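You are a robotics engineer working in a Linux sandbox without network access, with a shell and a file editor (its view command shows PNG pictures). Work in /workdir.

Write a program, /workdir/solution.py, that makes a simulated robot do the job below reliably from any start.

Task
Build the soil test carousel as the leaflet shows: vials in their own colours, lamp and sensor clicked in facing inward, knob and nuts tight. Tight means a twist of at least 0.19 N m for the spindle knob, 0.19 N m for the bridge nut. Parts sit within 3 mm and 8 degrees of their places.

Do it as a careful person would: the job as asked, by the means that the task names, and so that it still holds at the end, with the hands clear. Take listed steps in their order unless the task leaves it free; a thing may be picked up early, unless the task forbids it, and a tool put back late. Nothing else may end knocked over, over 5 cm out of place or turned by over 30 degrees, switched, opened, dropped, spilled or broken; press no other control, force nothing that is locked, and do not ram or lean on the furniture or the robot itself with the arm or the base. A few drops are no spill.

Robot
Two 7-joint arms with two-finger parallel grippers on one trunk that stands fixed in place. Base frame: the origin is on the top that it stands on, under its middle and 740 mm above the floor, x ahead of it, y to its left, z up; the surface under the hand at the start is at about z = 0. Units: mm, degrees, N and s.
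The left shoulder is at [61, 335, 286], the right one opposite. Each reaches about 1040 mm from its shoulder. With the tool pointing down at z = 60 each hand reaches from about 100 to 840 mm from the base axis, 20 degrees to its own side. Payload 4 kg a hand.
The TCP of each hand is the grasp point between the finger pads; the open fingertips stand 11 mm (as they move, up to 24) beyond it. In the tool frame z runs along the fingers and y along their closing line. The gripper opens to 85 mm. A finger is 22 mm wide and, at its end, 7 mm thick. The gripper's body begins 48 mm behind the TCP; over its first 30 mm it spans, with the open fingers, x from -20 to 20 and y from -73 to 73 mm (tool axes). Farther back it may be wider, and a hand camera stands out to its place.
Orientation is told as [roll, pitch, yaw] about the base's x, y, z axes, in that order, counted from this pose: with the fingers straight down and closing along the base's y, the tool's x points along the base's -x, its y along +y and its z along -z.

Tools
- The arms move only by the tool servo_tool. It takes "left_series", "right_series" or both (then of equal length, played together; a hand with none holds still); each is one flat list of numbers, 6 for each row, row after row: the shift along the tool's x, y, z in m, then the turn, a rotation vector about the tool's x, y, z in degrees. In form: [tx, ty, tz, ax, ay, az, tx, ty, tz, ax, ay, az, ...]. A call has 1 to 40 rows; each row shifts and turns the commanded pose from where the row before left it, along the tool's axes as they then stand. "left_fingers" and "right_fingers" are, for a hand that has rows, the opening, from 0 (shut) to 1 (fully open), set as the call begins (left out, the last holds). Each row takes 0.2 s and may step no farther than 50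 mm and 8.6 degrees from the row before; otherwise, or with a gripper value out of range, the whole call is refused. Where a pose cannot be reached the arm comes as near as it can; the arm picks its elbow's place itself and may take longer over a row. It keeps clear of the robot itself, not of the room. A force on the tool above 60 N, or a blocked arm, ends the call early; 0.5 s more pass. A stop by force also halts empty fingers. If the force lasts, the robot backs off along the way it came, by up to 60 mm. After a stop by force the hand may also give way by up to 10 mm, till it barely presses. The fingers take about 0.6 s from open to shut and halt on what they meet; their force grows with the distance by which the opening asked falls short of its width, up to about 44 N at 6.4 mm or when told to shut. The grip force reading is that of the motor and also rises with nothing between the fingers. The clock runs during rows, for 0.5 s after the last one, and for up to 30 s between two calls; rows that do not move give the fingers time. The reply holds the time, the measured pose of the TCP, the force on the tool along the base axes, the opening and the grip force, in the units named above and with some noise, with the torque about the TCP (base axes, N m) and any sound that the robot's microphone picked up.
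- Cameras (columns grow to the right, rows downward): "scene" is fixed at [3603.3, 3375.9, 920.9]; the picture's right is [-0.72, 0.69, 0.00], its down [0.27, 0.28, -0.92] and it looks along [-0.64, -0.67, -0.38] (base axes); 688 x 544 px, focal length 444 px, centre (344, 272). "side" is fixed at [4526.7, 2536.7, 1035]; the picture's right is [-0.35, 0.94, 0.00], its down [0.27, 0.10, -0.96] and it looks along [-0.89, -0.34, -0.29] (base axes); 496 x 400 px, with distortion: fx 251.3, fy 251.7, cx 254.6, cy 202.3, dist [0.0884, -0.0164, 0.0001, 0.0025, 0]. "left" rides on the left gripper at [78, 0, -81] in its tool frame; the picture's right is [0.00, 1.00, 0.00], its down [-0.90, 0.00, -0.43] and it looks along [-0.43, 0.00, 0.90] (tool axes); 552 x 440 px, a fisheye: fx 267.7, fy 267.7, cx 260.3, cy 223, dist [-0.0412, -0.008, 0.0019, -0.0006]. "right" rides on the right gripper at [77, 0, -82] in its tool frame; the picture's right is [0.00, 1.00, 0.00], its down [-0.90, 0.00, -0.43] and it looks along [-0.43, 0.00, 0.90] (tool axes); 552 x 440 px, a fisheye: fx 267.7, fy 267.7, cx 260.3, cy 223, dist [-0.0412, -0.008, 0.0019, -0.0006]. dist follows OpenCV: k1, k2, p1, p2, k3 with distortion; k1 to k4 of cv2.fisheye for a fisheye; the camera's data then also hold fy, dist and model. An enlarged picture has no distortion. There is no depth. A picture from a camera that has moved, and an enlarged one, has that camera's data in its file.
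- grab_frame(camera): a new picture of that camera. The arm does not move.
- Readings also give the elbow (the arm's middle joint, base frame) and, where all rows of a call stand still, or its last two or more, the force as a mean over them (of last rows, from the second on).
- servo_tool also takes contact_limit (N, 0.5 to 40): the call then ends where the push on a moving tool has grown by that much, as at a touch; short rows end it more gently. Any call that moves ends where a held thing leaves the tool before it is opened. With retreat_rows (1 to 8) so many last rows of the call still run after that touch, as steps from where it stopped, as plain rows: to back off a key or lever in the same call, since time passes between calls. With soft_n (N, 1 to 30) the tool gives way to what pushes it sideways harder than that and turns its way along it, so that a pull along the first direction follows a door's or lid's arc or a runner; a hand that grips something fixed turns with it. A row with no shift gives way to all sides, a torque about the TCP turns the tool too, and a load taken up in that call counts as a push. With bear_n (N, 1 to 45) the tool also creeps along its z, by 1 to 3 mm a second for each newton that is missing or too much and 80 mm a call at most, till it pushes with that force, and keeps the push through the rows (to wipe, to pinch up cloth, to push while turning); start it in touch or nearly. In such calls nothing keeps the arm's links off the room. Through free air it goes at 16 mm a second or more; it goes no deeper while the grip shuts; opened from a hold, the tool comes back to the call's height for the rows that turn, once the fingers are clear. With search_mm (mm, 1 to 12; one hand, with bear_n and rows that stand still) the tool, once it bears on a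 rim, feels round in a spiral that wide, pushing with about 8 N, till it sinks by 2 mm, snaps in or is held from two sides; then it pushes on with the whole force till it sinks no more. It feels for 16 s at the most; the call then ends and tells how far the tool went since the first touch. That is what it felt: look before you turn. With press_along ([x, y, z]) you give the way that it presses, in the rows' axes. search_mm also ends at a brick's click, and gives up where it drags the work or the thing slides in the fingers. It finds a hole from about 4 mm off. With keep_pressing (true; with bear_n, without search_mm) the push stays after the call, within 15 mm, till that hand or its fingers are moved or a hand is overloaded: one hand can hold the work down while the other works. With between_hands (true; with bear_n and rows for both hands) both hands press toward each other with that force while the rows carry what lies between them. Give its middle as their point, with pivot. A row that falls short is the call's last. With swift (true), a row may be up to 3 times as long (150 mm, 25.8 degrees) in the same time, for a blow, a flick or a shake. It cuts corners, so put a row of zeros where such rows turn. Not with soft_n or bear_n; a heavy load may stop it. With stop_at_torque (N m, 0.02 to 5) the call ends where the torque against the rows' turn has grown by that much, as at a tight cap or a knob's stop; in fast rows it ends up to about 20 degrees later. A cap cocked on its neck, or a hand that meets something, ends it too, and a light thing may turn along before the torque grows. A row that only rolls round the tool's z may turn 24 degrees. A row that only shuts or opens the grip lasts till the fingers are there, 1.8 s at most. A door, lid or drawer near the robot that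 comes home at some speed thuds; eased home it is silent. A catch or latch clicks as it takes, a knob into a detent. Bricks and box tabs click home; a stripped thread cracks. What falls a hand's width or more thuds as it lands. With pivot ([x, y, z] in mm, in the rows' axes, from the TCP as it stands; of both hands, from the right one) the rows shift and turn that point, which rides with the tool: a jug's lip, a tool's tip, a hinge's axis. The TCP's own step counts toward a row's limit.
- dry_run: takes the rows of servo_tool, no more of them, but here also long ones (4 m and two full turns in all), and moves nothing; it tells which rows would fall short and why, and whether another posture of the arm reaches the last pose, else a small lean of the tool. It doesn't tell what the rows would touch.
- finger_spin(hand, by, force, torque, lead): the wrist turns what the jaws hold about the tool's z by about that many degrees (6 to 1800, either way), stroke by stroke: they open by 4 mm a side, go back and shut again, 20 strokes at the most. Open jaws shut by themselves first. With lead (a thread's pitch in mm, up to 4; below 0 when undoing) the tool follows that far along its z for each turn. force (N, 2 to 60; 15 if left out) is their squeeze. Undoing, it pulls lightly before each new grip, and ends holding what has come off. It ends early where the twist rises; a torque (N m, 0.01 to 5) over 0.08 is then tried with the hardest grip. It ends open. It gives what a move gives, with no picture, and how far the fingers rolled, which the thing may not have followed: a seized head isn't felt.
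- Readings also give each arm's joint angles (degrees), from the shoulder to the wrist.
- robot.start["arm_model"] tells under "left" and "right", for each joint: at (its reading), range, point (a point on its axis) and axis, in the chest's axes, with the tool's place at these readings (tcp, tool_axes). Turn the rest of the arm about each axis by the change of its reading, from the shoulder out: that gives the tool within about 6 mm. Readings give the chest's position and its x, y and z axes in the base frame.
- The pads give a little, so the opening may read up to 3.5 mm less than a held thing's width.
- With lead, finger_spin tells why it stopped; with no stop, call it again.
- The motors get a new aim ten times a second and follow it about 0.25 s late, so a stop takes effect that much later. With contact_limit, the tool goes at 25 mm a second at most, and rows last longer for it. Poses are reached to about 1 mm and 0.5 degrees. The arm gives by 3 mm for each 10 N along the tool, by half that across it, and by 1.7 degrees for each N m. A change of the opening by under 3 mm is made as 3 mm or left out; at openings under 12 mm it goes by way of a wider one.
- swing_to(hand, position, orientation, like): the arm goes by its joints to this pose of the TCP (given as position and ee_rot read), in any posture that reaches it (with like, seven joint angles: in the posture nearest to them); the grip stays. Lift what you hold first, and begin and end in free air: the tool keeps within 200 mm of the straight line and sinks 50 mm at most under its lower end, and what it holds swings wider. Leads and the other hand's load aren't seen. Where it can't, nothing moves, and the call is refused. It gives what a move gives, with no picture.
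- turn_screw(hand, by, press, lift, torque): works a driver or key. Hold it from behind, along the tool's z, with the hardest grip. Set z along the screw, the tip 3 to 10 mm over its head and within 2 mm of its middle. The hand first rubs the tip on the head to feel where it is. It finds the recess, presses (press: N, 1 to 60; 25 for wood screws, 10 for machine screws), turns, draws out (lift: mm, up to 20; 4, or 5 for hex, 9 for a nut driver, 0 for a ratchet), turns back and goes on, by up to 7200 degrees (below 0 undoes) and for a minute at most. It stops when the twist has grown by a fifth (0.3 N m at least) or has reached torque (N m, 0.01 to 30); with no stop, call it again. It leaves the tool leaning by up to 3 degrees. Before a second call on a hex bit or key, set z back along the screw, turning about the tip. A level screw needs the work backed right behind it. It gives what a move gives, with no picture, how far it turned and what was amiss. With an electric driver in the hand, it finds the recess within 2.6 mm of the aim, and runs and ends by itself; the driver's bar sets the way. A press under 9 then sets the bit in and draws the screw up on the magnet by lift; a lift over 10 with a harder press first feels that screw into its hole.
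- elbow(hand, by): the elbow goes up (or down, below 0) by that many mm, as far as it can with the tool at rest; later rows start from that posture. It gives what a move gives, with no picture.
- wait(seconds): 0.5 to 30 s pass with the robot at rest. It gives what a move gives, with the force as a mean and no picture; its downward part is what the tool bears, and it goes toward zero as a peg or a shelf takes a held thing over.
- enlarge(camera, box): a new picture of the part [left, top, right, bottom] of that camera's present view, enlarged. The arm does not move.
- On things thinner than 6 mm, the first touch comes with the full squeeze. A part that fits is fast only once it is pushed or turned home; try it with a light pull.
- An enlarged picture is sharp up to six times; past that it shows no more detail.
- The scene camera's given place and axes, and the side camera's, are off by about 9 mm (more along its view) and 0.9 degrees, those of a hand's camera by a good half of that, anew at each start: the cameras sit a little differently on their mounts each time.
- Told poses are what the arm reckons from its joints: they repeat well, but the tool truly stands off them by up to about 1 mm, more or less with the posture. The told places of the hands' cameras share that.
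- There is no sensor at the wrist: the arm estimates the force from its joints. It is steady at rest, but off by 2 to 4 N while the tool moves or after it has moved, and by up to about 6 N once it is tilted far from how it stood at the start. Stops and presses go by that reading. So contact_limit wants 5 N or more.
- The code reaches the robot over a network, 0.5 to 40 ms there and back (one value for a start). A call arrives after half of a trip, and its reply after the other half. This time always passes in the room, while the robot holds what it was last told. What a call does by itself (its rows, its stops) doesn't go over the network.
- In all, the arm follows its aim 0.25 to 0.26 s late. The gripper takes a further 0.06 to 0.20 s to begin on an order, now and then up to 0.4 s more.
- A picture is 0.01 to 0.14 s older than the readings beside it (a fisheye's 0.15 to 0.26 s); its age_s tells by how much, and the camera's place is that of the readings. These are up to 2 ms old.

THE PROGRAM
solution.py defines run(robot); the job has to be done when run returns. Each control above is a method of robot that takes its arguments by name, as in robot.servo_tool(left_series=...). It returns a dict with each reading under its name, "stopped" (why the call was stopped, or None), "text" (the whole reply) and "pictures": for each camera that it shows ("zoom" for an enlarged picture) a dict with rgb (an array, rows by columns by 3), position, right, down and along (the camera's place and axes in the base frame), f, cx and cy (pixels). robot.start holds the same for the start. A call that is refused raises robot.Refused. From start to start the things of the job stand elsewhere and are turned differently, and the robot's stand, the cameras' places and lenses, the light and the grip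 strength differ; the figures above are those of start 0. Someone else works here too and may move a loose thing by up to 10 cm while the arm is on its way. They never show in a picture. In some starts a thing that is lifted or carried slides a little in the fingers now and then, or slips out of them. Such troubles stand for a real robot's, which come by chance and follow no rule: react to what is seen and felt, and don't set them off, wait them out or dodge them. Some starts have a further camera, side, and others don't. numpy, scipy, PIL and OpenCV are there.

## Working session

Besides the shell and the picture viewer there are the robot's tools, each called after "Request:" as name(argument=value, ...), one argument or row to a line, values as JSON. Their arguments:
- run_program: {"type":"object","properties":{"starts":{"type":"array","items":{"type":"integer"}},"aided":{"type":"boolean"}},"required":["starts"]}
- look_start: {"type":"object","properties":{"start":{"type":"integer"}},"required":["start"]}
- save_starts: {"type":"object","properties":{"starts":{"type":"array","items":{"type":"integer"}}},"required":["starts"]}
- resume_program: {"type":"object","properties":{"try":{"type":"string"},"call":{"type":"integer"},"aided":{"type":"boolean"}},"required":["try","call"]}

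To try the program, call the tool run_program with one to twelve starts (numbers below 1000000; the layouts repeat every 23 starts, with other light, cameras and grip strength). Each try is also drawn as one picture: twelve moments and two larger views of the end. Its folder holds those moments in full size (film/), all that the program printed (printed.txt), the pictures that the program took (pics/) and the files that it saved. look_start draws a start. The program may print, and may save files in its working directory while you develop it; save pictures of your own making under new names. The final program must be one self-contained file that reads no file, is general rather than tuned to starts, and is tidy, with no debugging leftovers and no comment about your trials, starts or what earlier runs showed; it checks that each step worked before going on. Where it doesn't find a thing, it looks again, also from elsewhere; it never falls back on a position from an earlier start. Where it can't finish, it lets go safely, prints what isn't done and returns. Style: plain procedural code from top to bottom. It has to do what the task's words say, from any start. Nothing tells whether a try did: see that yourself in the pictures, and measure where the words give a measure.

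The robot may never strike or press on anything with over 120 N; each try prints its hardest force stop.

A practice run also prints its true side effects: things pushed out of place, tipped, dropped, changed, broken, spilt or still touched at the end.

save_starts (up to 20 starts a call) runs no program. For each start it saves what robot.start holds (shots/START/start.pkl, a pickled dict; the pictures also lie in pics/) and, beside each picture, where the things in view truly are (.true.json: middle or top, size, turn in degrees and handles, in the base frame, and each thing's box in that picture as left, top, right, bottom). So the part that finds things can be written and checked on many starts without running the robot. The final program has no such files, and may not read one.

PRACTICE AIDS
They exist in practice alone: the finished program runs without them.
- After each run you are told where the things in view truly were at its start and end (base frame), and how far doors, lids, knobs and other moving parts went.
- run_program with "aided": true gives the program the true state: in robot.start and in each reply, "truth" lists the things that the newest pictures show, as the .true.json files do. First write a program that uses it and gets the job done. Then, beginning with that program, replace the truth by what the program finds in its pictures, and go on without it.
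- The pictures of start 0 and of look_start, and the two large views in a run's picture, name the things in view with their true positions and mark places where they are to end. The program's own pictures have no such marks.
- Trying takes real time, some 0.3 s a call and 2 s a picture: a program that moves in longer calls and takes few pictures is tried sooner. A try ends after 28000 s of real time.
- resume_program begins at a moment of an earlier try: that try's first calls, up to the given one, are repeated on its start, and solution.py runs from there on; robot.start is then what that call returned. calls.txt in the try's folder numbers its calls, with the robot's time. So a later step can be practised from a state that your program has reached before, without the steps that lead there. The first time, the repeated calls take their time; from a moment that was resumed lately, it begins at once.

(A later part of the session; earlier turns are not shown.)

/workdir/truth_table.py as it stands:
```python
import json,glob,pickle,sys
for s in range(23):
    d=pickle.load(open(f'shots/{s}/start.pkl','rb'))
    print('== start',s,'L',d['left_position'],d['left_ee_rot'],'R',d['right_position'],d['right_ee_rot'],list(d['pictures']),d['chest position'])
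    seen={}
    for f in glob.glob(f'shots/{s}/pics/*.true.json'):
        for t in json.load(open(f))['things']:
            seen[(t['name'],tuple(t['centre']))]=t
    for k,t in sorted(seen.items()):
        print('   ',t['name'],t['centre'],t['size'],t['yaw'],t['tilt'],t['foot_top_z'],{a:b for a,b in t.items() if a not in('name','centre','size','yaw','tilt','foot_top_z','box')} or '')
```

View /workdir/pics/starts0.png

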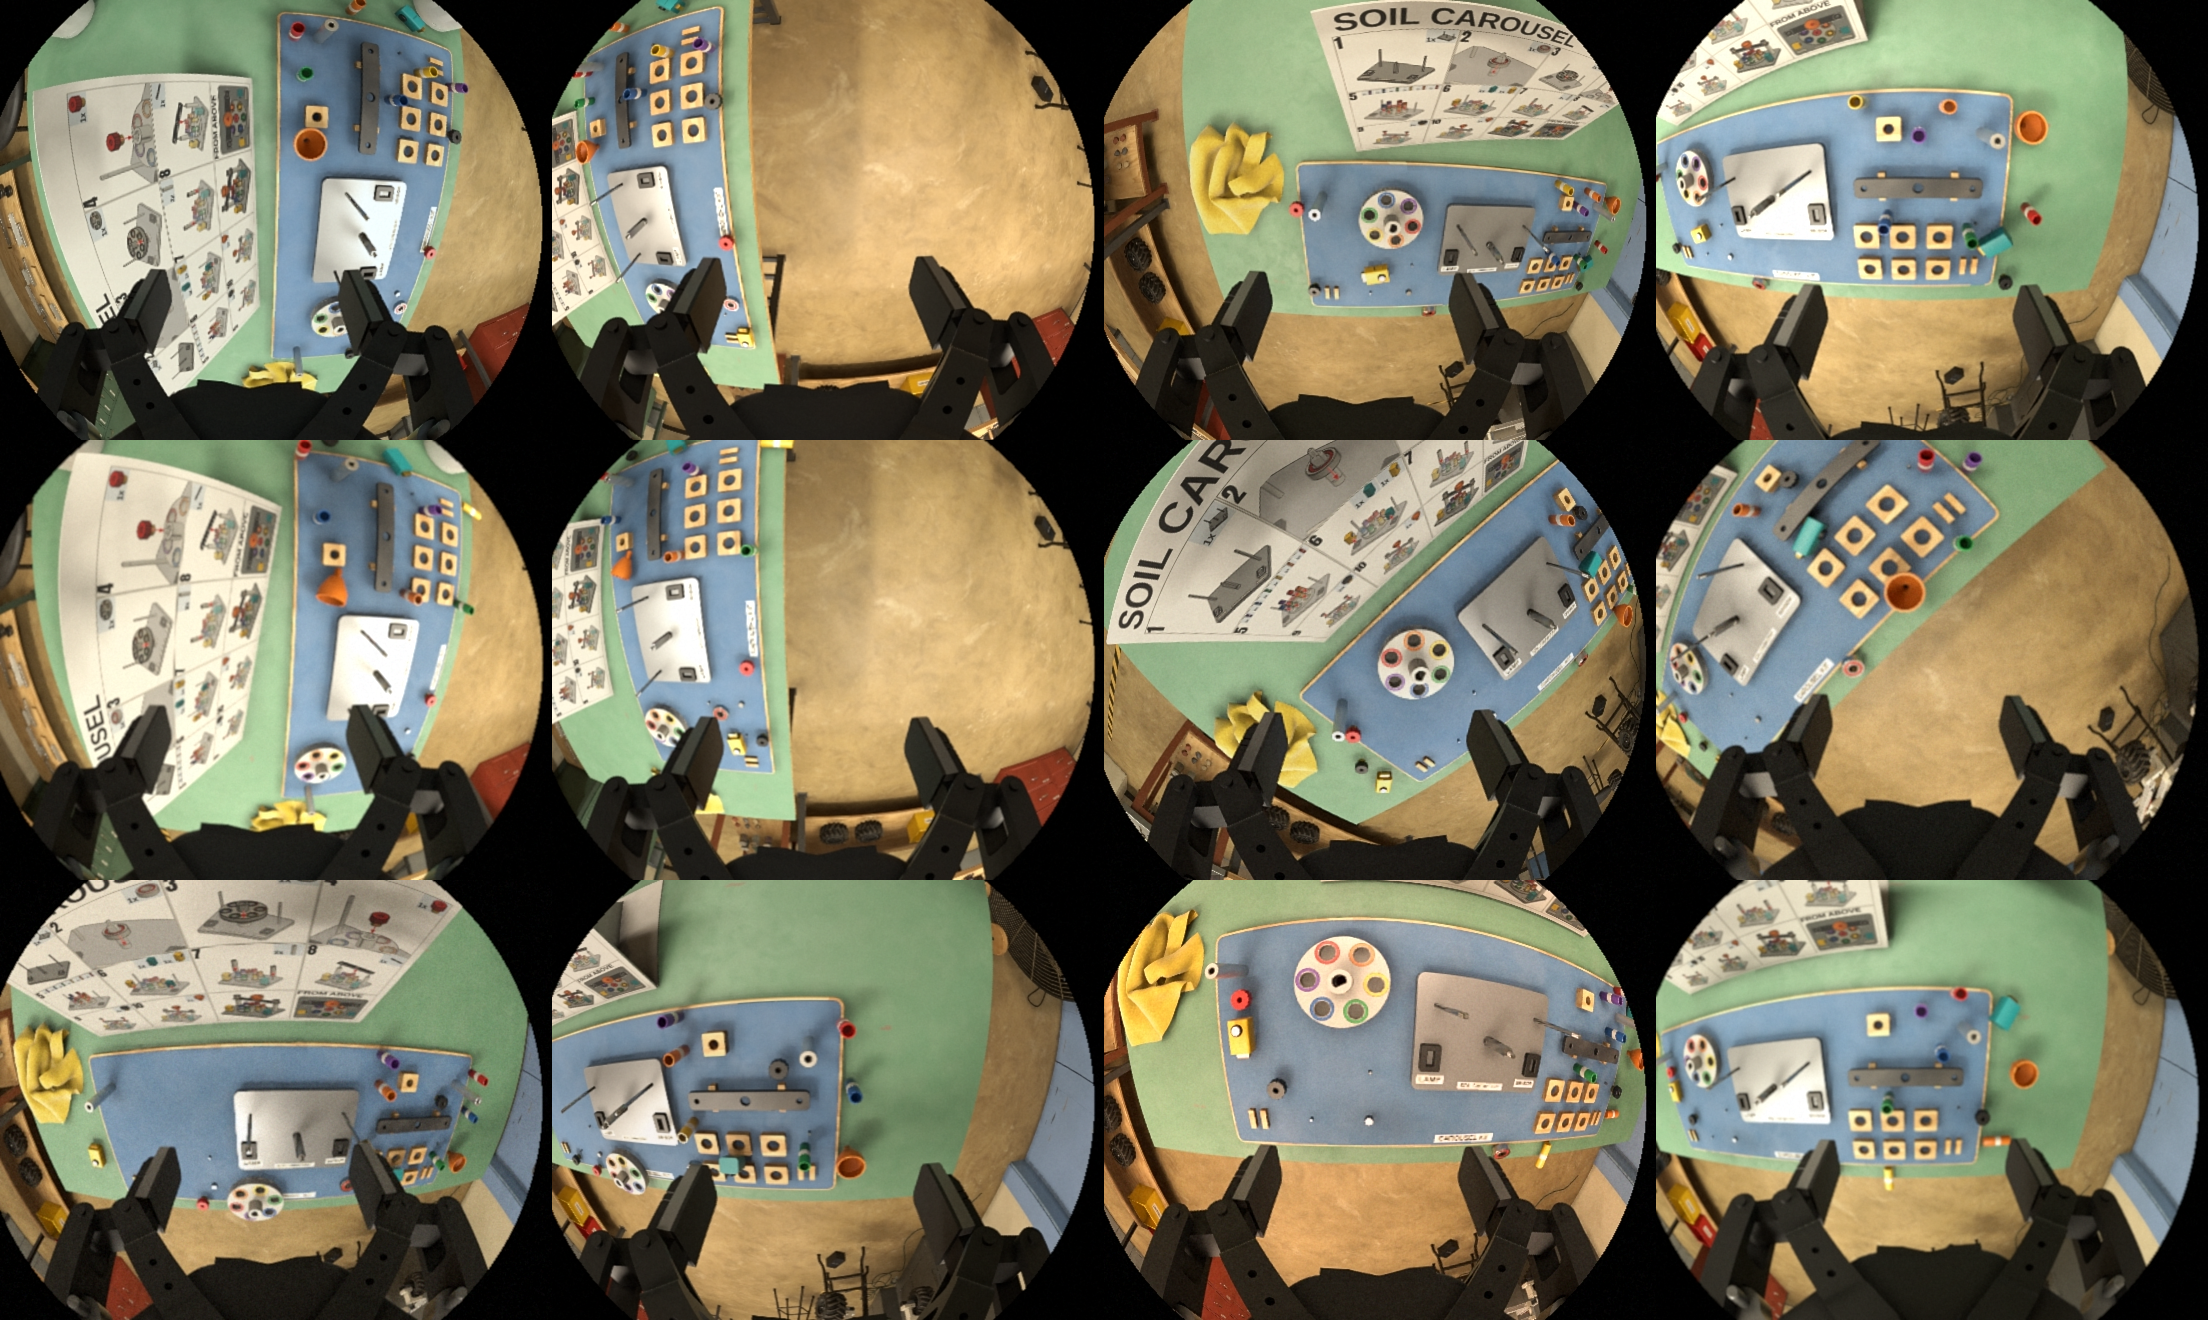

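```bash
cd /workdir; python3 truth_table.py | tail -n +221 | sed -E 's/\.0//g; s/\[(18, 18, 52|25, 25, 24|29, 30, 52|44, 44, 52|176, 28, 8|18, 18, 81|33, 33, 12|110, 110, 48)\]//'
```

```text
    yellow vial [611, 235, 26]  163 0 [0, 52] 
== start 13 L [430.7, 454.4, 331.1] [0, 0, 0] R [375.8, 18.9, 312.5] [0, 0, 0] ['scene', 'right', 'left', 'side'] [0.1, 0, 285.7]
    blue vial [96, 231, 26]  93 0 [0, 52] 
    bridge nut [859, 245, 23]  164 0 [11, 35] 
    colour sensor [170, 59, 24]  162 78 [4, 44] 
    feed funnel [262, 83, 26]  38 67 [-9, 61] 
    funnel bridge [272, 175, 29]  180 0 [25, 33] 
    green vial [248, 357, 37]  -66 0 [11, 63] 
    long spacer [185, 100, 52]  180 0 [11, 92] 
    long spacer [815, 100, 52]  180 0 [11, 92] 
    orange vial [356, 116, 37]  -17 0 [11, 63] 
    purple vial [319, 341, 37]  135 0 [11, 63] 
    red vial [141, 209, 37]  129 0 [11, 63] 
    spindle bearing [404, 336, 17]  120 0 [11, 23] 
    spindle knob [708, 373, 12]  -168 0 [0, 24] 
    test lamp [909, 260, 15]  25 90 [0, 29] 
    vial carousel [685, 125, 35]  -155 0 [11, 59] 
    yellow vial [114, 256, 9]  90 89 [-4, 21] 
== start 14 L [538.5, 73, 309.8] [0, -0.1, 0] R [435.9, -324.6, 308.8] [0.1, 0.1, 0] ['scene', 'right', 'left', 'side'] [-0, 0.2, 285.9]
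    blue vial [513, -41, 37]  -64 0 [11, 63] 
    bridge nut [594, -527, 23]  -34 0 [11, 35] 
    colour sensor [747, 114, 25]  -154 84 [8, 42] 
    feed funnel [512, 181, 26]  -17 0 [0, 52] 
    funnel bridge [575, 28, 29]  90 0 [25, 33] 
    green vial [689, 197, 26]  63 0 [0, 52] 
    long spacer [500, -515, 52]  90 0 [11, 92] 
    long spacer [500, 115, 52]  90 0 [11, 92] 
    orange vial [686, 58, 37]  7 0 [11, 63] 
    purple vial [491, 68, 37]  63 0 [11, 63] 
    red vial [461, -8, 37]  161 0 [11, 63] 
    spindle bearing [711, -263, 17]  -136 0 [11, 23] 
    spindle knob [758, -397, 23]  10 0 [11, 35] 
    test lamp [682, -432, 26]  -144 90 [11, 40] 
    vial carousel [525, -385, 35]  115 0 [11, 59] 
    yellow vial [588, 157, 37]  -106 0 [11, 63] 
== start 15 L [446.1, 112.3, 286.4] [0, 0, 0] R [511.4, -424.8, 321.8] [0, -0.2, 0.1] ['scene', 'right', 'left', 'side'] [0, 0.1, 285.8]
    blue vial [533, 131, 37]  -102 0 [11, 63] 
    bridge nut [697, -552, 23]  121 0 [11, 35] 
    colour sensor [680, 163, 20]  90 107 [-3, 43] 
    feed funnel [743, -46, 37]  115 0 [11, 63] 
    funnel bridge [575, 28, 29]  90 0 [25, 33] 
    green vial [721, 196, 26]  -51 0 [0, 52] 
    long spacer [500, -515, 52]  90 0 [11, 92] 
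    long spacer [500, 115, 52]  90 0 [11, 92] 
    orange vial [529, 199, 9]  -180 89 [-2, 20] 
    purple vial [622, -18, 37]  29 0 [11, 63] 
    red vial [671, 91, 37]  -5 0 [11, 63] 
    spindle bearing [468, -260, 17]  178 0 [11, 23] 
    spindle knob [698, -294, 23]  -167 0 [11, 35] 
    test lamp [612, -505, 26]  -123 90 [11, 40] 
    vial carousel [525, -385, 35]  115 0 [11, 59] 
    yellow vial [798, 75, 9]  88 90 [-2, 19] 
== start 16 L [447.5, 105.5, 324.6] [0, 0, 0] R [464.4, -282, 308.1] [0, 0, 0] ['scene', 'right', 'left', 'side'] [-0.1, 0.1, 285.9]
    blue vial [685, 45, 37]  119 0 [11, 63] 
    bridge nut [643, -491, 23]  78 0 [11, 35] 
    colour sensor [756, -46, 24]  86 78 [4, 44] 
    feed funnel [703, 196, 26]  -106 0 [0, 52] 
    funnel bridge [575, 28, 29]  90 0 [25, 33] 
    green vial [566, 149, 37]  11 0 [11, 63] 
    long spacer [500, -515, 52]  90 0 [11, 92] 
    long spacer [500, 115, 52]  90 0 [11, 92] 
    orange vial [771, 88, 26]  165 0 [0, 52] 
    purple vial [633, 157, 37]  -118 0 [11, 63] 
    red vial [786, 157, 9]  88 89 [-2, 20] 
    spindle bearing [474, -232, 17]  -111 0 [11, 23] 
    spindle knob [755, -268, 23]  -67 0 [11, 35] 
    test lamp [613, -611, 15]  125 90 [0, 29] 
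    vial carousel [538, -422, 35]  -106 0 [11, 59] 
    yellow vial [477, 75, 37]  108 0 [11, 63] 
== start 17 L [431.5, 158.8, 301.3] [0.1, 0, 0] R [489.5, -235.7, 318.4] [0.1, -0.1, 0] ['scene', 'right', 'left', 'side'] [0, -0, 285.6]
    blue vial [685, 28, 37]  92 0 [11, 63] 
    bridge nut [522, -500, 23]  118 0 [11, 35] 
    colour sensor [581, 152, 26]  -136 82 [4, 47] 
    feed funnel [445, 40, 39]  90 0 [13, 65] 
    funnel bridge [525, 78, 29]  90 0 [25, 33] 
    green vial [572, 239, 26]  9 0 [0, 52] 
    long spacer [450, -465, 52]  90 0 [11, 92] 
    long spacer [450, 165, 52]  90 0 [11, 92] 
    orange vial [457, 238, 26]  56 0 [0, 52] 
    purple vial [402, 243, 9]  1 90 [-3, 20] 
    red vial [484, 111, 37]  -5 0 [11, 63] 
    spindle bearing [726, -86, 11]  -147 20 [-2, 25] 
    spindle knob [690, -282, 23]  -57 0 [11, 35] 
    test lamp [721, -502, 23]  0 106 [-1, 46] 
    vial carousel [481, -353, 35]  -26 0 [11, 59] 
    yellow vial [696, 119, 37]  29 0 [11, 63] 
== start 18 L [535.8, 89.2, 269.3] [0, 0, -0.1] R [443.8, -443.3, 268.7] [0.1, -0.2, -0.1] ['scene', 'right', 'left', 'side'] [-0.1, 0.1, 285.8]
    blue vial [679, 148, 37]  -50 0 [11, 63] 
    bridge nut [696, -559, 23]  -43 0 [11, 35] 
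    colour sensor [789, -40, 15]  -18 90 [0, 30] 
    feed funnel [528, 169, 26]  -19 0 [0, 52] 
    funnel bridge [575, 28, 29]  90 0 [25, 33] 
    green vial [442, 52, 37]  38 0 [11, 63] 
    long spacer [500, -515, 52]  90 0 [11, 92] 
    long spacer [500, 115, 52]  90 0 [11, 92] 
    orange vial [470, -46, 37]  -5 0 [11, 63] 
    purple vial [758, 37, 37]  70 0 [11, 63] 
    red vial [616, -12, 37]  -68 0 [11, 63] 
    spindle bearing [777, -516, 11]  -128 20 [-2, 25] 
    spindle knob [726, -238, 23]  -52 0 [11, 35] 
    test lamp [615, -531, 26]  -178 90 [11, 40] 
    vial carousel [525, -385, 35]  115 0 [11, 59] 
    yellow vial [685, 101, 37]  178 0 [11, 63] 
== start 19 L [448.7, 101.4, 304.1] [0, 0, 0] R [475.9, -263.2, 321.6] [0, -0.1, -0.1] ['scene', 'right', 'left', 'side'] [0.1, 0.1, 285.8]
    blue vial [436, 107, 37]  121 0 [11, 63] 
    bridge nut [704, -573, 12]  57 180 [0, 24] 
    colour sensor [407, 246, 15]  60 90 [0, 30] 
    feed funnel [717, 132, 26]  22 0 [0, 52] 
    funnel bridge [525, 78, 29]  90 0 [25, 33] 
    green vial [695, 19, 37]  178 0 [11, 63] 
    long spacer [450, -465, 52]  90 0 [11, 92] 
    long spacer [450, 165, 52]  90 0 [11, 92] 
    orange vial [398, 140, 37]  -149 0 [11, 63] 
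    purple vial [562, 28, 37]  -167 0 [11, 63] 
    red vial [596, 248, 26]  90 0 [0, 52] 
    spindle bearing [654, -236, 17]  -137 0 [11, 23] 
    spindle knob [639, -49, 23]  -94 0 [11, 35] 
    test lamp [703, -375, 26]  31 90 [11, 40] 
    vial carousel [467, -372, 35]  8 0 [11, 59] 
    yellow vial [634, 248, 26]  66 0 [0, 52] 
== start 20 L [489.9, 571, 288.1] [0, 0, 0] R [375.3, 24.7, 362.5] [0.1, -0.1, 0] ['scene', 'right', 'left', 'side'] [0.1, -0.2, 285.9]
    blue vial [236, 226, 37]  172 0 [11, 63] 
    bridge nut [733, 284, 23]  -81 0 [11, 35] 
    colour sensor [343, 103, 24]  -84 78 [4, 44] 
    feed funnel [106, 159, 15]  -61 67 [-24, 54] 
    funnel bridge [272, 175, 29]  180 0 [25, 33] 
    green vial [157, 315, 37]  -70 0 [11, 63] 
    long spacer [185, 100, 52]  -180 0 [11, 92] 
    long spacer [815, 100, 52]  -180 0 [11, 92] 
    orange vial [180, 45, 37]  103 0 [11, 63] 
    purple vial [272, 86, 37]  90 0 [11, 63] 
    red vial [174, 271, 37]  116 0 [11, 63] 
    spindle bearing [556, 368, 13]  -68 29 [-2, 29] 
    spindle knob [528, 297, 23]  -154 0 [11, 35] 
    test lamp [782, 281, 26]  143 90 [11, 40] 
    vial carousel [713, 165, 35]  -49 0 [11, 59] 
    yellow vial [306, 65, 37]  50 0 [11, 63] 
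== start 21 L [459.4, 15.2, 363.1] [0, 0, 0] R [448.7, -396.9, 276.1] [-0.1, -0.1, 0] ['scene', 'right', 'left', 'side'] [0.1, 0.2, 285.8]
    blue vial [531, -68, 37]  -60 0 [11, 63] 
    bridge nut [627, -593, 12]  -119 0 [0, 24] 
    colour sensor [742, 184, 13]  168 78 [-7, 33] 
    feed funnel [443, 186, 26]  143 0 [0, 52] 
    funnel bridge [575, 28, 29]  90 0 [25, 33] 
    green vial [499, 38, 37]  91 0 [11, 63] 
    long spacer [500, -515, 52]  90 0 [11, 92] 
    long spacer [500, 115, 52]  90 0 [11, 92] 
    orange vial [531, -30, 37]  167 0 [11, 63] 
    purple vial [458, 100, 37]  91 0 [11, 63] 
    red vial [678, 191, 9]  179 89 [-2, 20] 
    spindle bearing [738, -257, 17]  151 0 [11, 23] 
    spindle knob [640, -403, 23]  -139 0 [11, 35] 
    test lamp [629, -513, 26]  -126 90 [11, 40] 
    vial carousel [525, -385, 35]  115 0 [11, 59] 
    yellow vial [601, 154, 37]  51 0 [11, 63] 
== start 22 L [462.2, 285.3, 297.2] [0, -0.1, 0] R [433.8, -152.8, 257] [0, 0, 0] ['scene', 'right', 'left', 'side'] [0, 0.1, 285.8]
    blue vial [512, 384, 26]  -153 0 [0, 52] 
    bridge nut [547, -387, 12]  -5 0 [0, 24] 
    colour sensor [587, 159, 34]  169 86 [13, 55] 
    feed funnel [373, 176, 39]  -55 1 [12, 65] 
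    funnel bridge [475, 228, 29]  90 0 [25, 33] 
    green vial [385, 359, 37]  107 0 [11, 63] 
    long spacer [400, -315, 52]  90 0 [11, 92] 
    long spacer [400, 315, 52]  90 0 [11, 92] 
    orange vial [625, 392, 26]  104 0 [0, 52] 
    purple vial [349, 397, 26]  62 0 [0, 52] 
    red vial [360, 295, 37]  -31 0 [11, 63] 
    spindle bearing [452, -299, 17]  -36 0 [11, 23] 
    spindle knob [674, -12, 12]  37 0 [0, 24] 
    test lamp [635, -394, 15]  146 90 [0, 29] 
    vial carousel [425, -185, 35]  115 0 [11, 59] 
    yellow vial [651, 257, 37]  -88 0 [11, 63] 
```

Request:
look_start(
  start=5,
)

```text
time_s: 0.0
left_position: [415.2, 196.3, 315.8]
left_ee_rot: [0.0, 0.1, 0.0]
left_ft_force: [-0.3, -0.1, -0.2]
left_moment: [0.06, -0.01, -0.02]
left_width: 85.1
left_grip_force: 0.0
left_joint angles: [-4.0, 12.5, -30.4, 92.7, 6.4, 76.7, 152.8]
left_elbow: [146.9, 341.9, 697.0]
right_position: [503.2, -206.4, 255.3]
right_ee_rot: [0.0, -0.1, -0.1]
right_ft_force: [-0.1, -0.1, 0.0]
right_moment: [0.02, -0.02, 0.02]
right_width: 85.1
right_grip_force: 0.2
right_joint angles: [-15.1, 31.1, -49.3, 85.9, 24.1, 73.9, 143.1]
right_elbow: [264.0, -393.0, 649.0]
chest position: [0.1, -0.1, 285.8]
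chest axes: [[1.0, 0.0, 0.0], [0.0, 1.0, 0.0], [0.0, 0.0, 1.0]]
pictures: runs/003_start5/pics/000_scene.png, runs/003_start5/pics/000_right.png, runs/003_start5/pics/000_left.png, runs/003_start5/pics/000_side.png
```

View /workdir/runs/003_start5/pics/000_right.png

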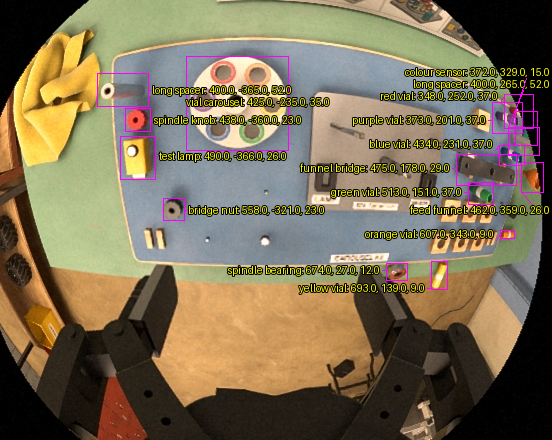

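View /workdir/pics/starts1.png

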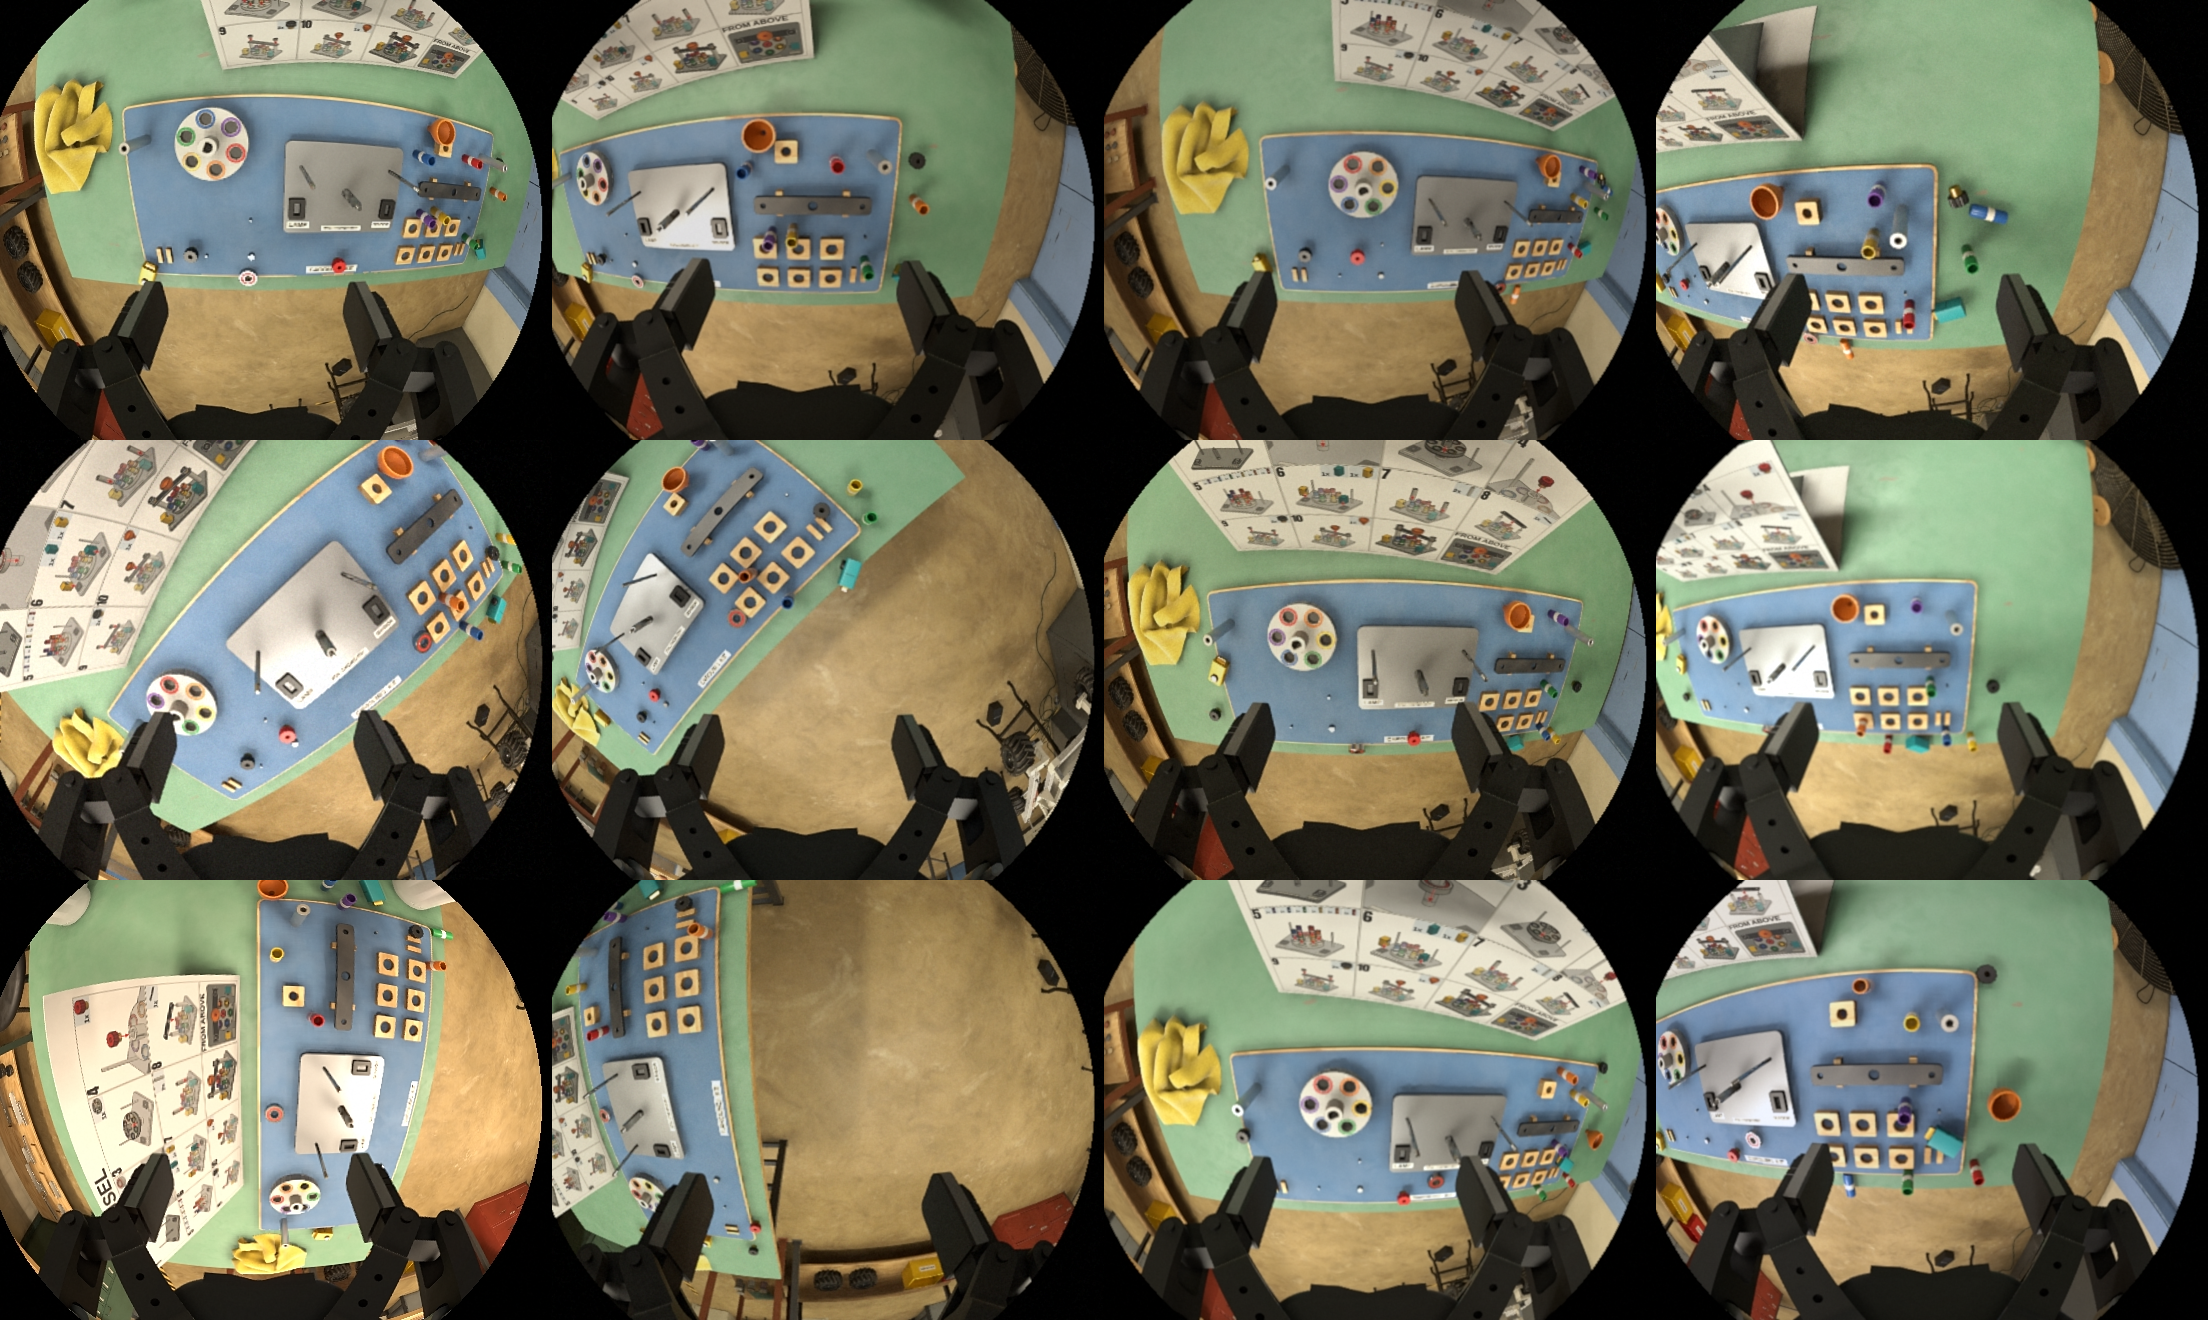

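```bash
mkdir -p /workdir/dev && cd /workdir && cat > dev/xlib.py <<'E'
import math, time, pickle, os
import numpy as np
import cv2
from scipy.spatial.transform import Rotation as Rot

R0 = np.diag([-1.0, 1.0, -1.0])
S = {}

def rpy(r, p, y):
    return Rot.from_euler('xyz', [r, p, y], degrees=True).as_matrix() @ R0

def note(rep):
    S['last'] = rep
    return rep

def pose(h):
    r = S['last']
    return np.array(r[h + '_position'], float), rpy(*r[h + '_ee_rot'])

def rows_to(p0, Ra, p1, Rb, step=45, astep=8):
    rv = Rot.from_matrix(Ra.T @ Rb).as_rotvec()
    n = max(1, math.ceil(np.linalg.norm(p1 - p0) / step), math.ceil(np.degrees(np.linalg.norm(rv)) / astep))
    rows = []
    R = Ra
    for i in range(n):
        rows.append(list(R.T @ (p1 - p0) / n / 1000) + list(np.degrees(rv) / n))
        R = R @ Rot.from_rotvec(rv / n).as_matrix()
    return rows

def go(h, p, R=None, step=45, astep=8, fingers=None, still=0, **kw):
    p0, Ra = pose(h)
    R = Ra if R is None else R
    rows = rows_to(p0, Ra, np.array(p, float), R, step, astep) + [[0] * 6] * still
    while rows:
        a = {h + '_series': [float(v) for r in rows[:40] for v in r]}
        if fingers is not None:
            a[h + '_fingers'] = fingers / 85
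        rep = note(S['robot'].servo_tool(**a, **kw))
        rows = rows[40:]
        if rep['stopped']:
            print('stopped', rep['stopped'])
            break
    return rep

def show(h, tag=''):
    r = S['last']
    print(tag, 't', r['time_s'], h, r[h + '_position'], r[h + '_ee_rot'], 'F', r[h + '_ft_force'], 'M', r[h + '_moment'], 'w', r[h + '_width'], 'g', r[h + '_grip_force'], 'q', r[h + '_joint angles'], r['stopped'] or '')
E
cat > dev/x1.py <<'E'

def run(robot):
    S['robot'] = robot
    note(robot.start)
    print(os.getcwd(), os.listdir('.'))
    print(dir(robot))
    print(robot.start.get('truth'))
    h = 'right'
    go('left', [450, 450, 350])
    r = go(h, [500, -100, 330], rpy(0, 0, -90))
    print(r['text'], list(r), list(r['pictures']))
    go(h, [500, 20, 280], rpy(0, 0, -179))
    show(h)
    r = robot.grab_frame(camera=h)
    print(r['text'], list(r))
    go(h, [480, 20, 260], rpy(0, -20, -179))
    show(h)
    r = robot.grab_frame(camera=h)
    for box in ([130, 60, 260, 190], [240, 60, 370, 190], [130, 170, 260, 300], [240, 170, 370, 300], [100, 40, 420, 300]):
        r = robot.enlarge(camera=h, box=box)
        print(r['text'], {k: (v.shape if k == 'rgb' else v) for k, v in r['pictures']['zoom'].items()})
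    print(robot.dry_run(right_series=[0, 0, 0.1, 0, 0, 0, 0.6, 0, 0, 0, 0, 0]))
    robot.enlarge(camera='scene', box=[260, 90, 420, 220])
E
cat dev/xlib.py dev/x1.py > solution.py
```

```text
(no output)
```

Request:
run_program(
  starts=[6],
  aided=true,
)

```text
start 6: the program ran to its end; ended at 10 s after 13 calls; force stops 0; side effects: none; picture: runs/004_start6/film.png
truly, at the start (base frame, mm): spindle bearing middle [654.0, -157.0, 17.0], turned 4.0 degrees; vial carousel middle [413.0, -206.0, 35.0], turned -21.0 degrees; red vial middle [409.0, 260.0, 37.0], turned 157.0 degrees; orange vial middle [470.0, 394.0, 26.0], turned -177.0 degrees; yellow vial middle [520.0, 198.0, 37.0], turned 92.0 degrees; green vial middle [580.0, 318.0, 37.0], turned -115.0 degrees; blue vial middle [417.0, 133.0, 37.0], turned 94.0 degrees; purple vial middle [526.0, 163.0, 37.0], turned -149.0 degrees; long spacer middle [400.0, -315.0, 52.0], turned 90.0 degrees; long spacer middle [400.0, 315.0, 52.0], turned 90.0 degrees; funnel bridge middle [475.0, 228.0, 29.0], turned 90.0 degrees; feed funnel middle [367.0, 158.0, 37.0], turned -178.0 degrees; spindle knob middle [625.0, 6.0, 23.0], turned -46.0 degrees; test lamp middle [649.0, -351.0, 26.0], turned -64.0 degrees; colour sensor middle [616.0, 396.0, 16.0], turned 136.0 degrees; bridge nut middle [601.0, -255.0, 23.0], turned -33.0 degrees
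truly, at the end (base frame, mm): spindle bearing middle [654.0, -157.0, 17.0], turned 4.0 degrees; vial carousel middle [413.0, -206.0, 35.0], turned -21.0 degrees; red vial middle [409.0, 260.0, 37.0], turned 157.0 degrees; orange vial middle [470.0, 394.0, 26.0], turned -177.0 degrees; yellow vial middle [520.0, 198.0, 37.0], turned 92.0 degrees; green vial middle [580.0, 318.0, 37.0], turned -115.0 degrees; blue vial middle [417.0, 133.0, 37.0], turned 94.0 degrees; purple vial middle [526.0, 163.0, 37.0], turned -149.0 degrees; long spacer middle [400.0, -315.0, 52.0], turned 90.0 degrees; long spacer middle [400.0, 315.0, 52.0], turned 90.0 degrees; funnel bridge middle [475.0, 228.0, 29.0], turned 90.0 degrees; feed funnel middle [367.0, 158.0, 37.0], turned -178.0 degrees; spindle knob middle [625.0, 6.0, 23.0], turned -46.0 degrees; test lamp middle [649.0, -351.0, 26.0], turned -64.0 degrees; colour sensor middle [616.0, 396.0, 16.0], turned 136.0 degrees; bridge nut middle [601.0, -255.0, 23.0], turned -33.0 degrees
rt by 449.0 mm and 0.0 degrees; no clear posture reaches the last pose from here)', 'right hand would fall short': 'row 2 (row 2: joint 4 at its end (1 is at the shoulder); short by 449.0 mm and 0.0 degrees; no clear posture reaches the last pose from here)', 'truth': [{'name': 'spindle bearing', 'centre': [654.0, -157.0, 17.0], 'size': [33.0, 33.0, 12.0], 'yaw': 4.0, 'tilt': 0, 'foot_top_z': [11.0, 23.0]}, {'name': 'vial carousel', 'centre': [413.0, -206.0, 35.0], 'size': [110.0, 110.0, 48.0], 'yaw': -21.0, 'tilt': 0, 'foot_top_z': [11.0, 59.0]}, {'name': 'red vial', 'centre': [409.0, 260.0, 37.0], 'size': [18.0, 18.0, 52.0], 'yaw': 157.0, 'tilt': 0, 'foot_top_z': [11.0, 63.0]}, {'name': 'orange vial', 'centre': [470.0, 394.0, 26.0], 'size': [18.0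, 18.0, 52.0], 'yaw': -177.0, 'tilt': 0, 'foot_top_z': [0.0, 52.0]}, {'name': 'yellow vial', 'centre': [520.0, 198.0, 37.0], 'size': [18.0, 18.0, 52.0], 'yaw': 92.0, 'tilt': 0, 'foot_top_z': [11.0, 63.0]}, {'name': 'green vial', 'centre': [580.0, 318.0, 37.0], 'size': [18.0, 18.0, 52.0], 'yaw': -115.0, 'tilt': 0, 'foot_top_z': [11.0, 63.0]}, {'name': 'blue vial', 'centre': [417.0, 133.0, 37.0], 'size': [18.0, 18.0, 52.0], 'yaw': 94.0, 'tilt': 0, 'foot_top_z': [11.0, 63.0]}, {'name': 'purple vial', 'centre': [526.0, 163.0, 37.0], 'size': [18.0, 18.0, 52.0], 'yaw': -149.0, 'tilt': 0, 'foot_top_z': [11.0, 63.0]}, {'name': 'long spacer', 'centre': [400.0, -315.0, 52.0], 'size': [18.0, 18.0, 81.0], 'yaw': 90.0, 'tilt': 0, 'foot_top_z': [11.0, 92.0]}, {'name': 'long spacer', 'centre': [400.0, 315.0, 52.0], 'size': [18.0, 18.0, 81.0], 'yaw': 90.0, 'tilt': 0, 'foot_top_z': [11.0, 92.0]}, {'name': 'funnel bridge', 'centre': [475.0, 228.0, 29.0], 'size': [176.0, 28.0, 8.0], 'yaw': 90.0, 'tilt': 0, 'foot_top_z': [25.0, 33.0]}, {'name': 'feed funnel', 'centre': [367.0, 158.0, 37.0], 'size': [44.0, 44.0, 52.0], 'yaw': -178.0, 'tilt': 0, 'foot_top_z': [11.0, 63.0]}, {'name': 'spindle knob', 'centre': [625.0, 6.0, 23.0], 'size': [25.0, 25.0, 24.0], 'yaw': -46.0, 'tilt': 0, 'foot_top_z': [11.0, 35.0]}, {'name': 'test lamp', 'centre': [649.0, -351.0, 26.0], 'size': [29.0, 30.0, 52.0], 'yaw': -64.0, 'tilt': 90, 'foot_top_z': [11.0, 40.0]}, {'name': 'colour sensor', 'centre': [616.0, 396.0, 16.0], 'size': [29.0, 30.0, 52.0], 'yaw': 136.0, 'tilt': 90, 'foot_top_z': [-5.0, 37.0]}, {'name': 'bridge nut', 'centre': [601.0, -255.0, 23.0], 'size': [25.0, 25.0, 24.0], 'yaw': -33.0, 'tilt': 0, 'foot_top_z': [11.0, 35.0]}], 'pictures': {}}
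```

```bash
cd /workdir/runs/004_start6; ls -R .; cut -c1-400 printed.txt | head -70; cat calls.txt | cut -c1-200
```

```text
.:
calls.txt
film
film.png
pics
printed.txt
solution.py

./film:
00_0s.png
01_0s.png
02_0s.png
03_5s.png
04_5s.png
05_5s.png
06_5s.png
07_5s.png
08_5s.png
09_10s.png
10_10s.png
11_10s.png

./pics:
000_left.json
000_left.png
000_right.json
000_right.png
000_scene.json
000_scene.png
000_side.json
000_side.png
005_right.json
005_right.png
007_right.json
007_right.png
008_zoom.json
008_zoom.png
009_zoom.json
009_zoom.png
010_zoom.json
010_zoom.png
011_zoom.json
011_zoom.png
012_zoom.json
012_zoom.png
014_zoom.json
014_zoom.png
/workdir/runs/004_start6 ['.link', 'solution.py', 'printed.txt', 'pics']
['Refused', '__class__', '__copy__', '__deepcopy__', '__delattr__', '__dict__', '__dir__', '__doc__', '__eq__', '__firstlineno__', '__format__', '__ge__', '__getattr__', '__getattribute__', '__getstate__', '__gt__', '__hash__', '__init__', '__init_subclass__', '__le__', '__lt__', '__module__', '__ne__', '__new__', '__reduce__', '__reduce_ex__', '__repr__', '__setattr__', '__sizeof__', '__static_at
[{'name': 'spindle bearing', 'centre': [654.0, -157.0, 17.0], 'size': [33.0, 33.0, 12.0], 'yaw': 4.0, 'tilt': 0, 'foot_top_z': [11.0, 23.0]}, {'name': 'vial carousel', 'centre': [413.0, -206.0, 35.0], 'size': [110.0, 110.0, 48.0], 'yaw': -21.0, 'tilt': 0, 'foot_top_z': [11.0, 59.0]}, {'name': 'red vial', 'centre': [409.0, 260.0, 37.0], 'size': [18.0, 18.0, 52.0], 'yaw': 157.0, 'tilt': 0, 'foot_top
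time_s: 5.4
left_position: [450.4, 448.9, 350.1]
left_ee_rot: [0.0, 0.0, -0.1]
left_ft_force: [2.1, 2.4, 1.3]
left_moment: [-0.38, 0.28, -0.1]
left_width: 85.3
left_grip_force: 0.1
left_joint angles: [-63.8, 32.3, -80.9, 81.9, 31.8, 92.0, 165.9]
left_elbow: [147.0, 531.0, 645.0]
right_position: [499.4, -99.1, 330.2]
right_ee_rot: [-0.1, 0.0, -89.9]
right_ft_force: [-0.5, 0.6, -0.9]
right_moment: [0.16, -0.22, -0.02]
right_width: 85.3
right_grip_force: 0.2
right_joint angles: [16.4, 27.3, -19.3, 68.2, 8.6, 86.0, 55.8]
right_elbow: [245.0, -282.1, 660.9]
right joints allow a turn about the tool's z of: [250.0, -160.0]
chest position: [0.1, 0.0, 285.8]
chest axes: [[1.0, 0.0, 0.0], [0.0, 1.0, 0.0], [0.0, 0.0, 1.0]] ['stopped', 'text', 'time_s', 'left_position', 'left_ee_rot', 'left_ft_force', 'left_moment', 'left_width', 'left_grip_force', 'left_joint angles', 'left_elbow', 'right_position', 'right_ee_rot', 'right_ft_force', 'right_moment', 'right_width', 'right_grip_force', 'right_joint angles', 'right_elbow', "right joints allow a turn about t
 t 8.3 right [500.8, 19.8, 278.9] [0.2, 0.0, -179.0] F [0.1, 0.9, -1.1] M [-0.08, 0.0, 0.01] w 85.3 g 0.1 q [38.4, 36.6, 0.1, 59.9, 0.1, 83.6, -37.4] 
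taken ['stopped', 'text', 'taken', 'truth', 'pictures']
 t 9.6 right [479.7, 19.6, 260.6] [-0.2, -19.8, -178.9] F [1.7, 0.4, -0.3] M [-0.37, 0.04, 0.19] w 85.3 g 0.1 q [32.5, 49.0, -3.4, 43.0, -8.8, 104.3, -34.9] 
3.01 times; it has an f, cx and cy of its own {'position': array([580.1,  21. , 312.8]), 'right': array([ 0.0196, -0.9998, -0.0031]), 'down': array([-0.7053, -0.016 ,  0.7088]), 'along': array([-0.7087, -0.0117, -0.7055]), 'f': 805.7, 'cx': 536.9, 'cy': 651.9, 'age_s': 0.202, 'rgb': (552, 552, 3)}
3.15 times; it has an f, cx and cy of its own {'position': array([580.1,  21. , 312.8]), 'right': array([ 0.0196, -0.9998, -0.003 ]), 'down': array([-0.7052, -0.016 ,  0.7088]), 'along': array([-0.7087, -0.0117, -0.7055]), 'f': 844.5, 'cx': 92.3, 'cy': 656.7, 'age_s': 0.189, 'rgb': (552, 552, 3)}
3.71 times; it has an f, cx and cy of its own {'position': array([580.1,  20.9, 312.8]), 'right': array([ 0.0196, -0.9998, -0.003 ]), 'down': array([-0.7052, -0.016 ,  0.7088]), 'along': array([-0.7087, -0.0117, -0.7055]), 'f': 994.3, 'cx': 552.8, 'cy': 222.6, 'age_s': 0.199, 'rgb': (552, 552, 3)}
3.86 times; it has an f, cx and cy of its own {'position': array([580.1,  20.9, 312.8]), 'right': array([ 0.0196, -0.9998, -0.003 ]), 'down': array([-0.7052, -0.016 ,  0.7088]), 'along': array([-0.7087, -0.0117, -0.7055]), 'f': 1034.6, 'cx': 81.7, 'cy': 222.2, 'age_s': 0.209, 'rgb': (552, 552, 3)}
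1.12 times; it has an f, cx and cy of its own {'position': array([580.1,  20.9, 312.8]), 'right': array([ 0.0196, -0.9998, -0.003 ]), 'down': array([-0.7052, -0.0159,  0.7088]), 'along': array([-0.7088, -0.0117, -0.7055]), 'f': 300.9, 'cx': 276.7, 'cy': 381.3, 'age_s': 0.185, 'rgb': (552, 552, 3)}
{'stopped': None, 'text': 'right hand would fall short: row 2 (row 2: joint 4 at its end (1 is at the shoulder); short by 449.0 mm and 0.0 degrees; no clear posture reaches the last pose from here)', 'right hand would fall short': 'row 2 (row 2: joint 4 at its end (1 is at the shoulder); short by 449.0 mm and 0.0 degrees; no clear posture reaches the last pose from here)', 'truth': [{'name': 'spin
1 2.5 s servo_tool
2 5.4 s servo_tool
3 8.3 s servo_tool
4 8.3 s grab_frame
5 9.6 s servo_tool
6 9.6 s grab_frame
7 9.6 s enlarge
8 9.6 s enlarge
9 9.6 s enlarge
10 9.6 s enlarge
11 9.6 s enlarge
12 9.6 s dry_run
13 9.6 s enlarge
```

View /workdir/runs/004_start6/film.png

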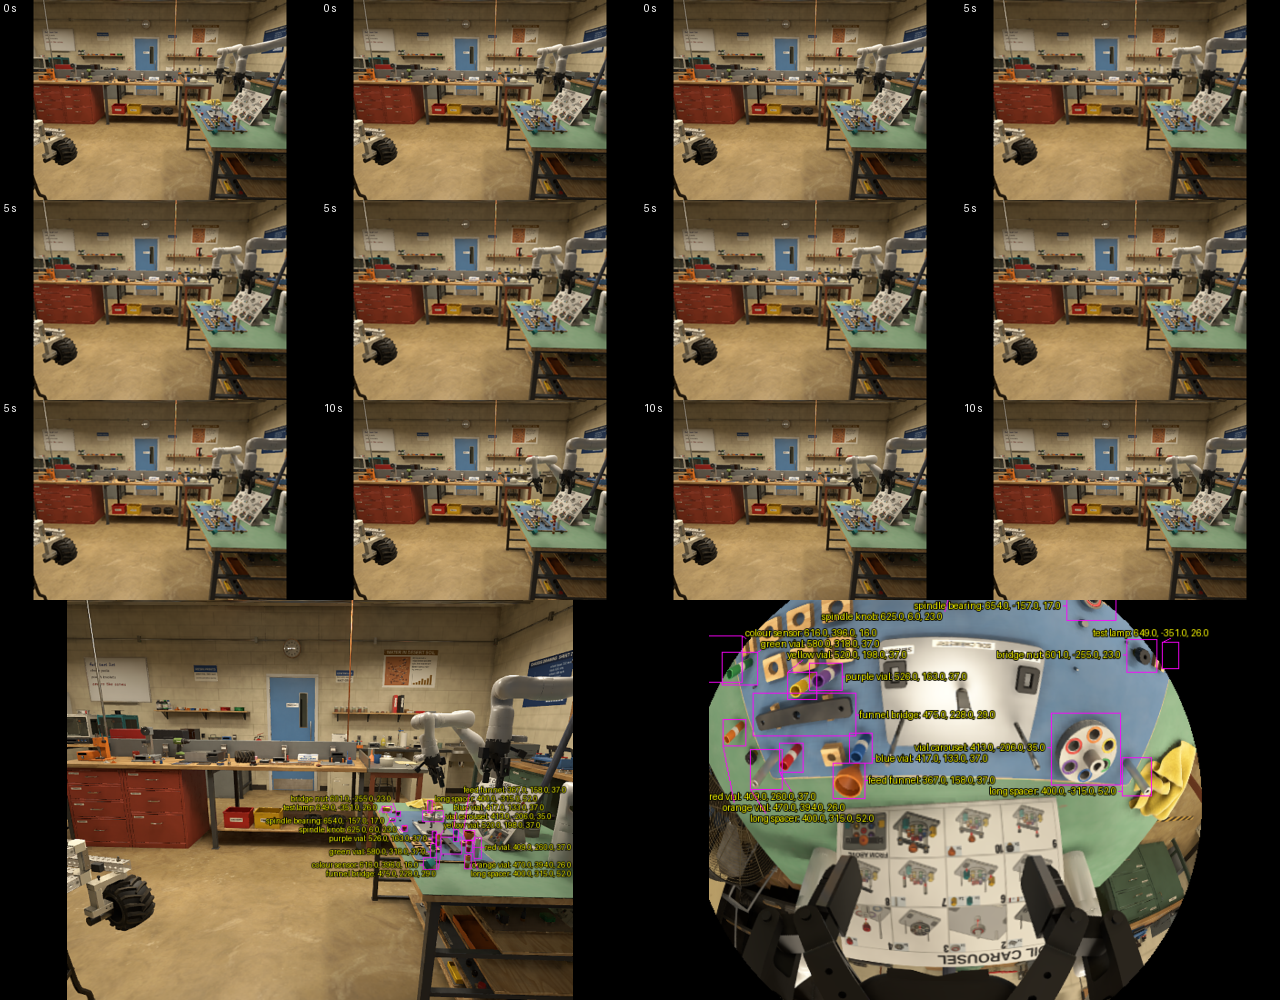

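```bash
cd /workdir && cat > dev/x2.py <<'E'

def run(robot):
    S['robot'] = robot
    note(robot.start)
    h = 'right'
    go('left', [450, 450, 350])
    r = go(h, [500, -100, 330], rpy(0, 0, -90))
    go(h, [500, 20, 280], rpy(0, 0, -179))
    go(h, [450, 30, 250], rpy(0, -50, -180))
    show(h)
    r = robot.grab_frame(camera=h)
    for y in (60, 120, 180, 240):
        for x in (140, 200, 260, 320):
            r = robot.enlarge(camera=h, box=[x - 10, y - 10, x + 70, y + 70])
E
cat dev/xlib.py dev/x2.py > solution.py
```

```text
(no output)
```

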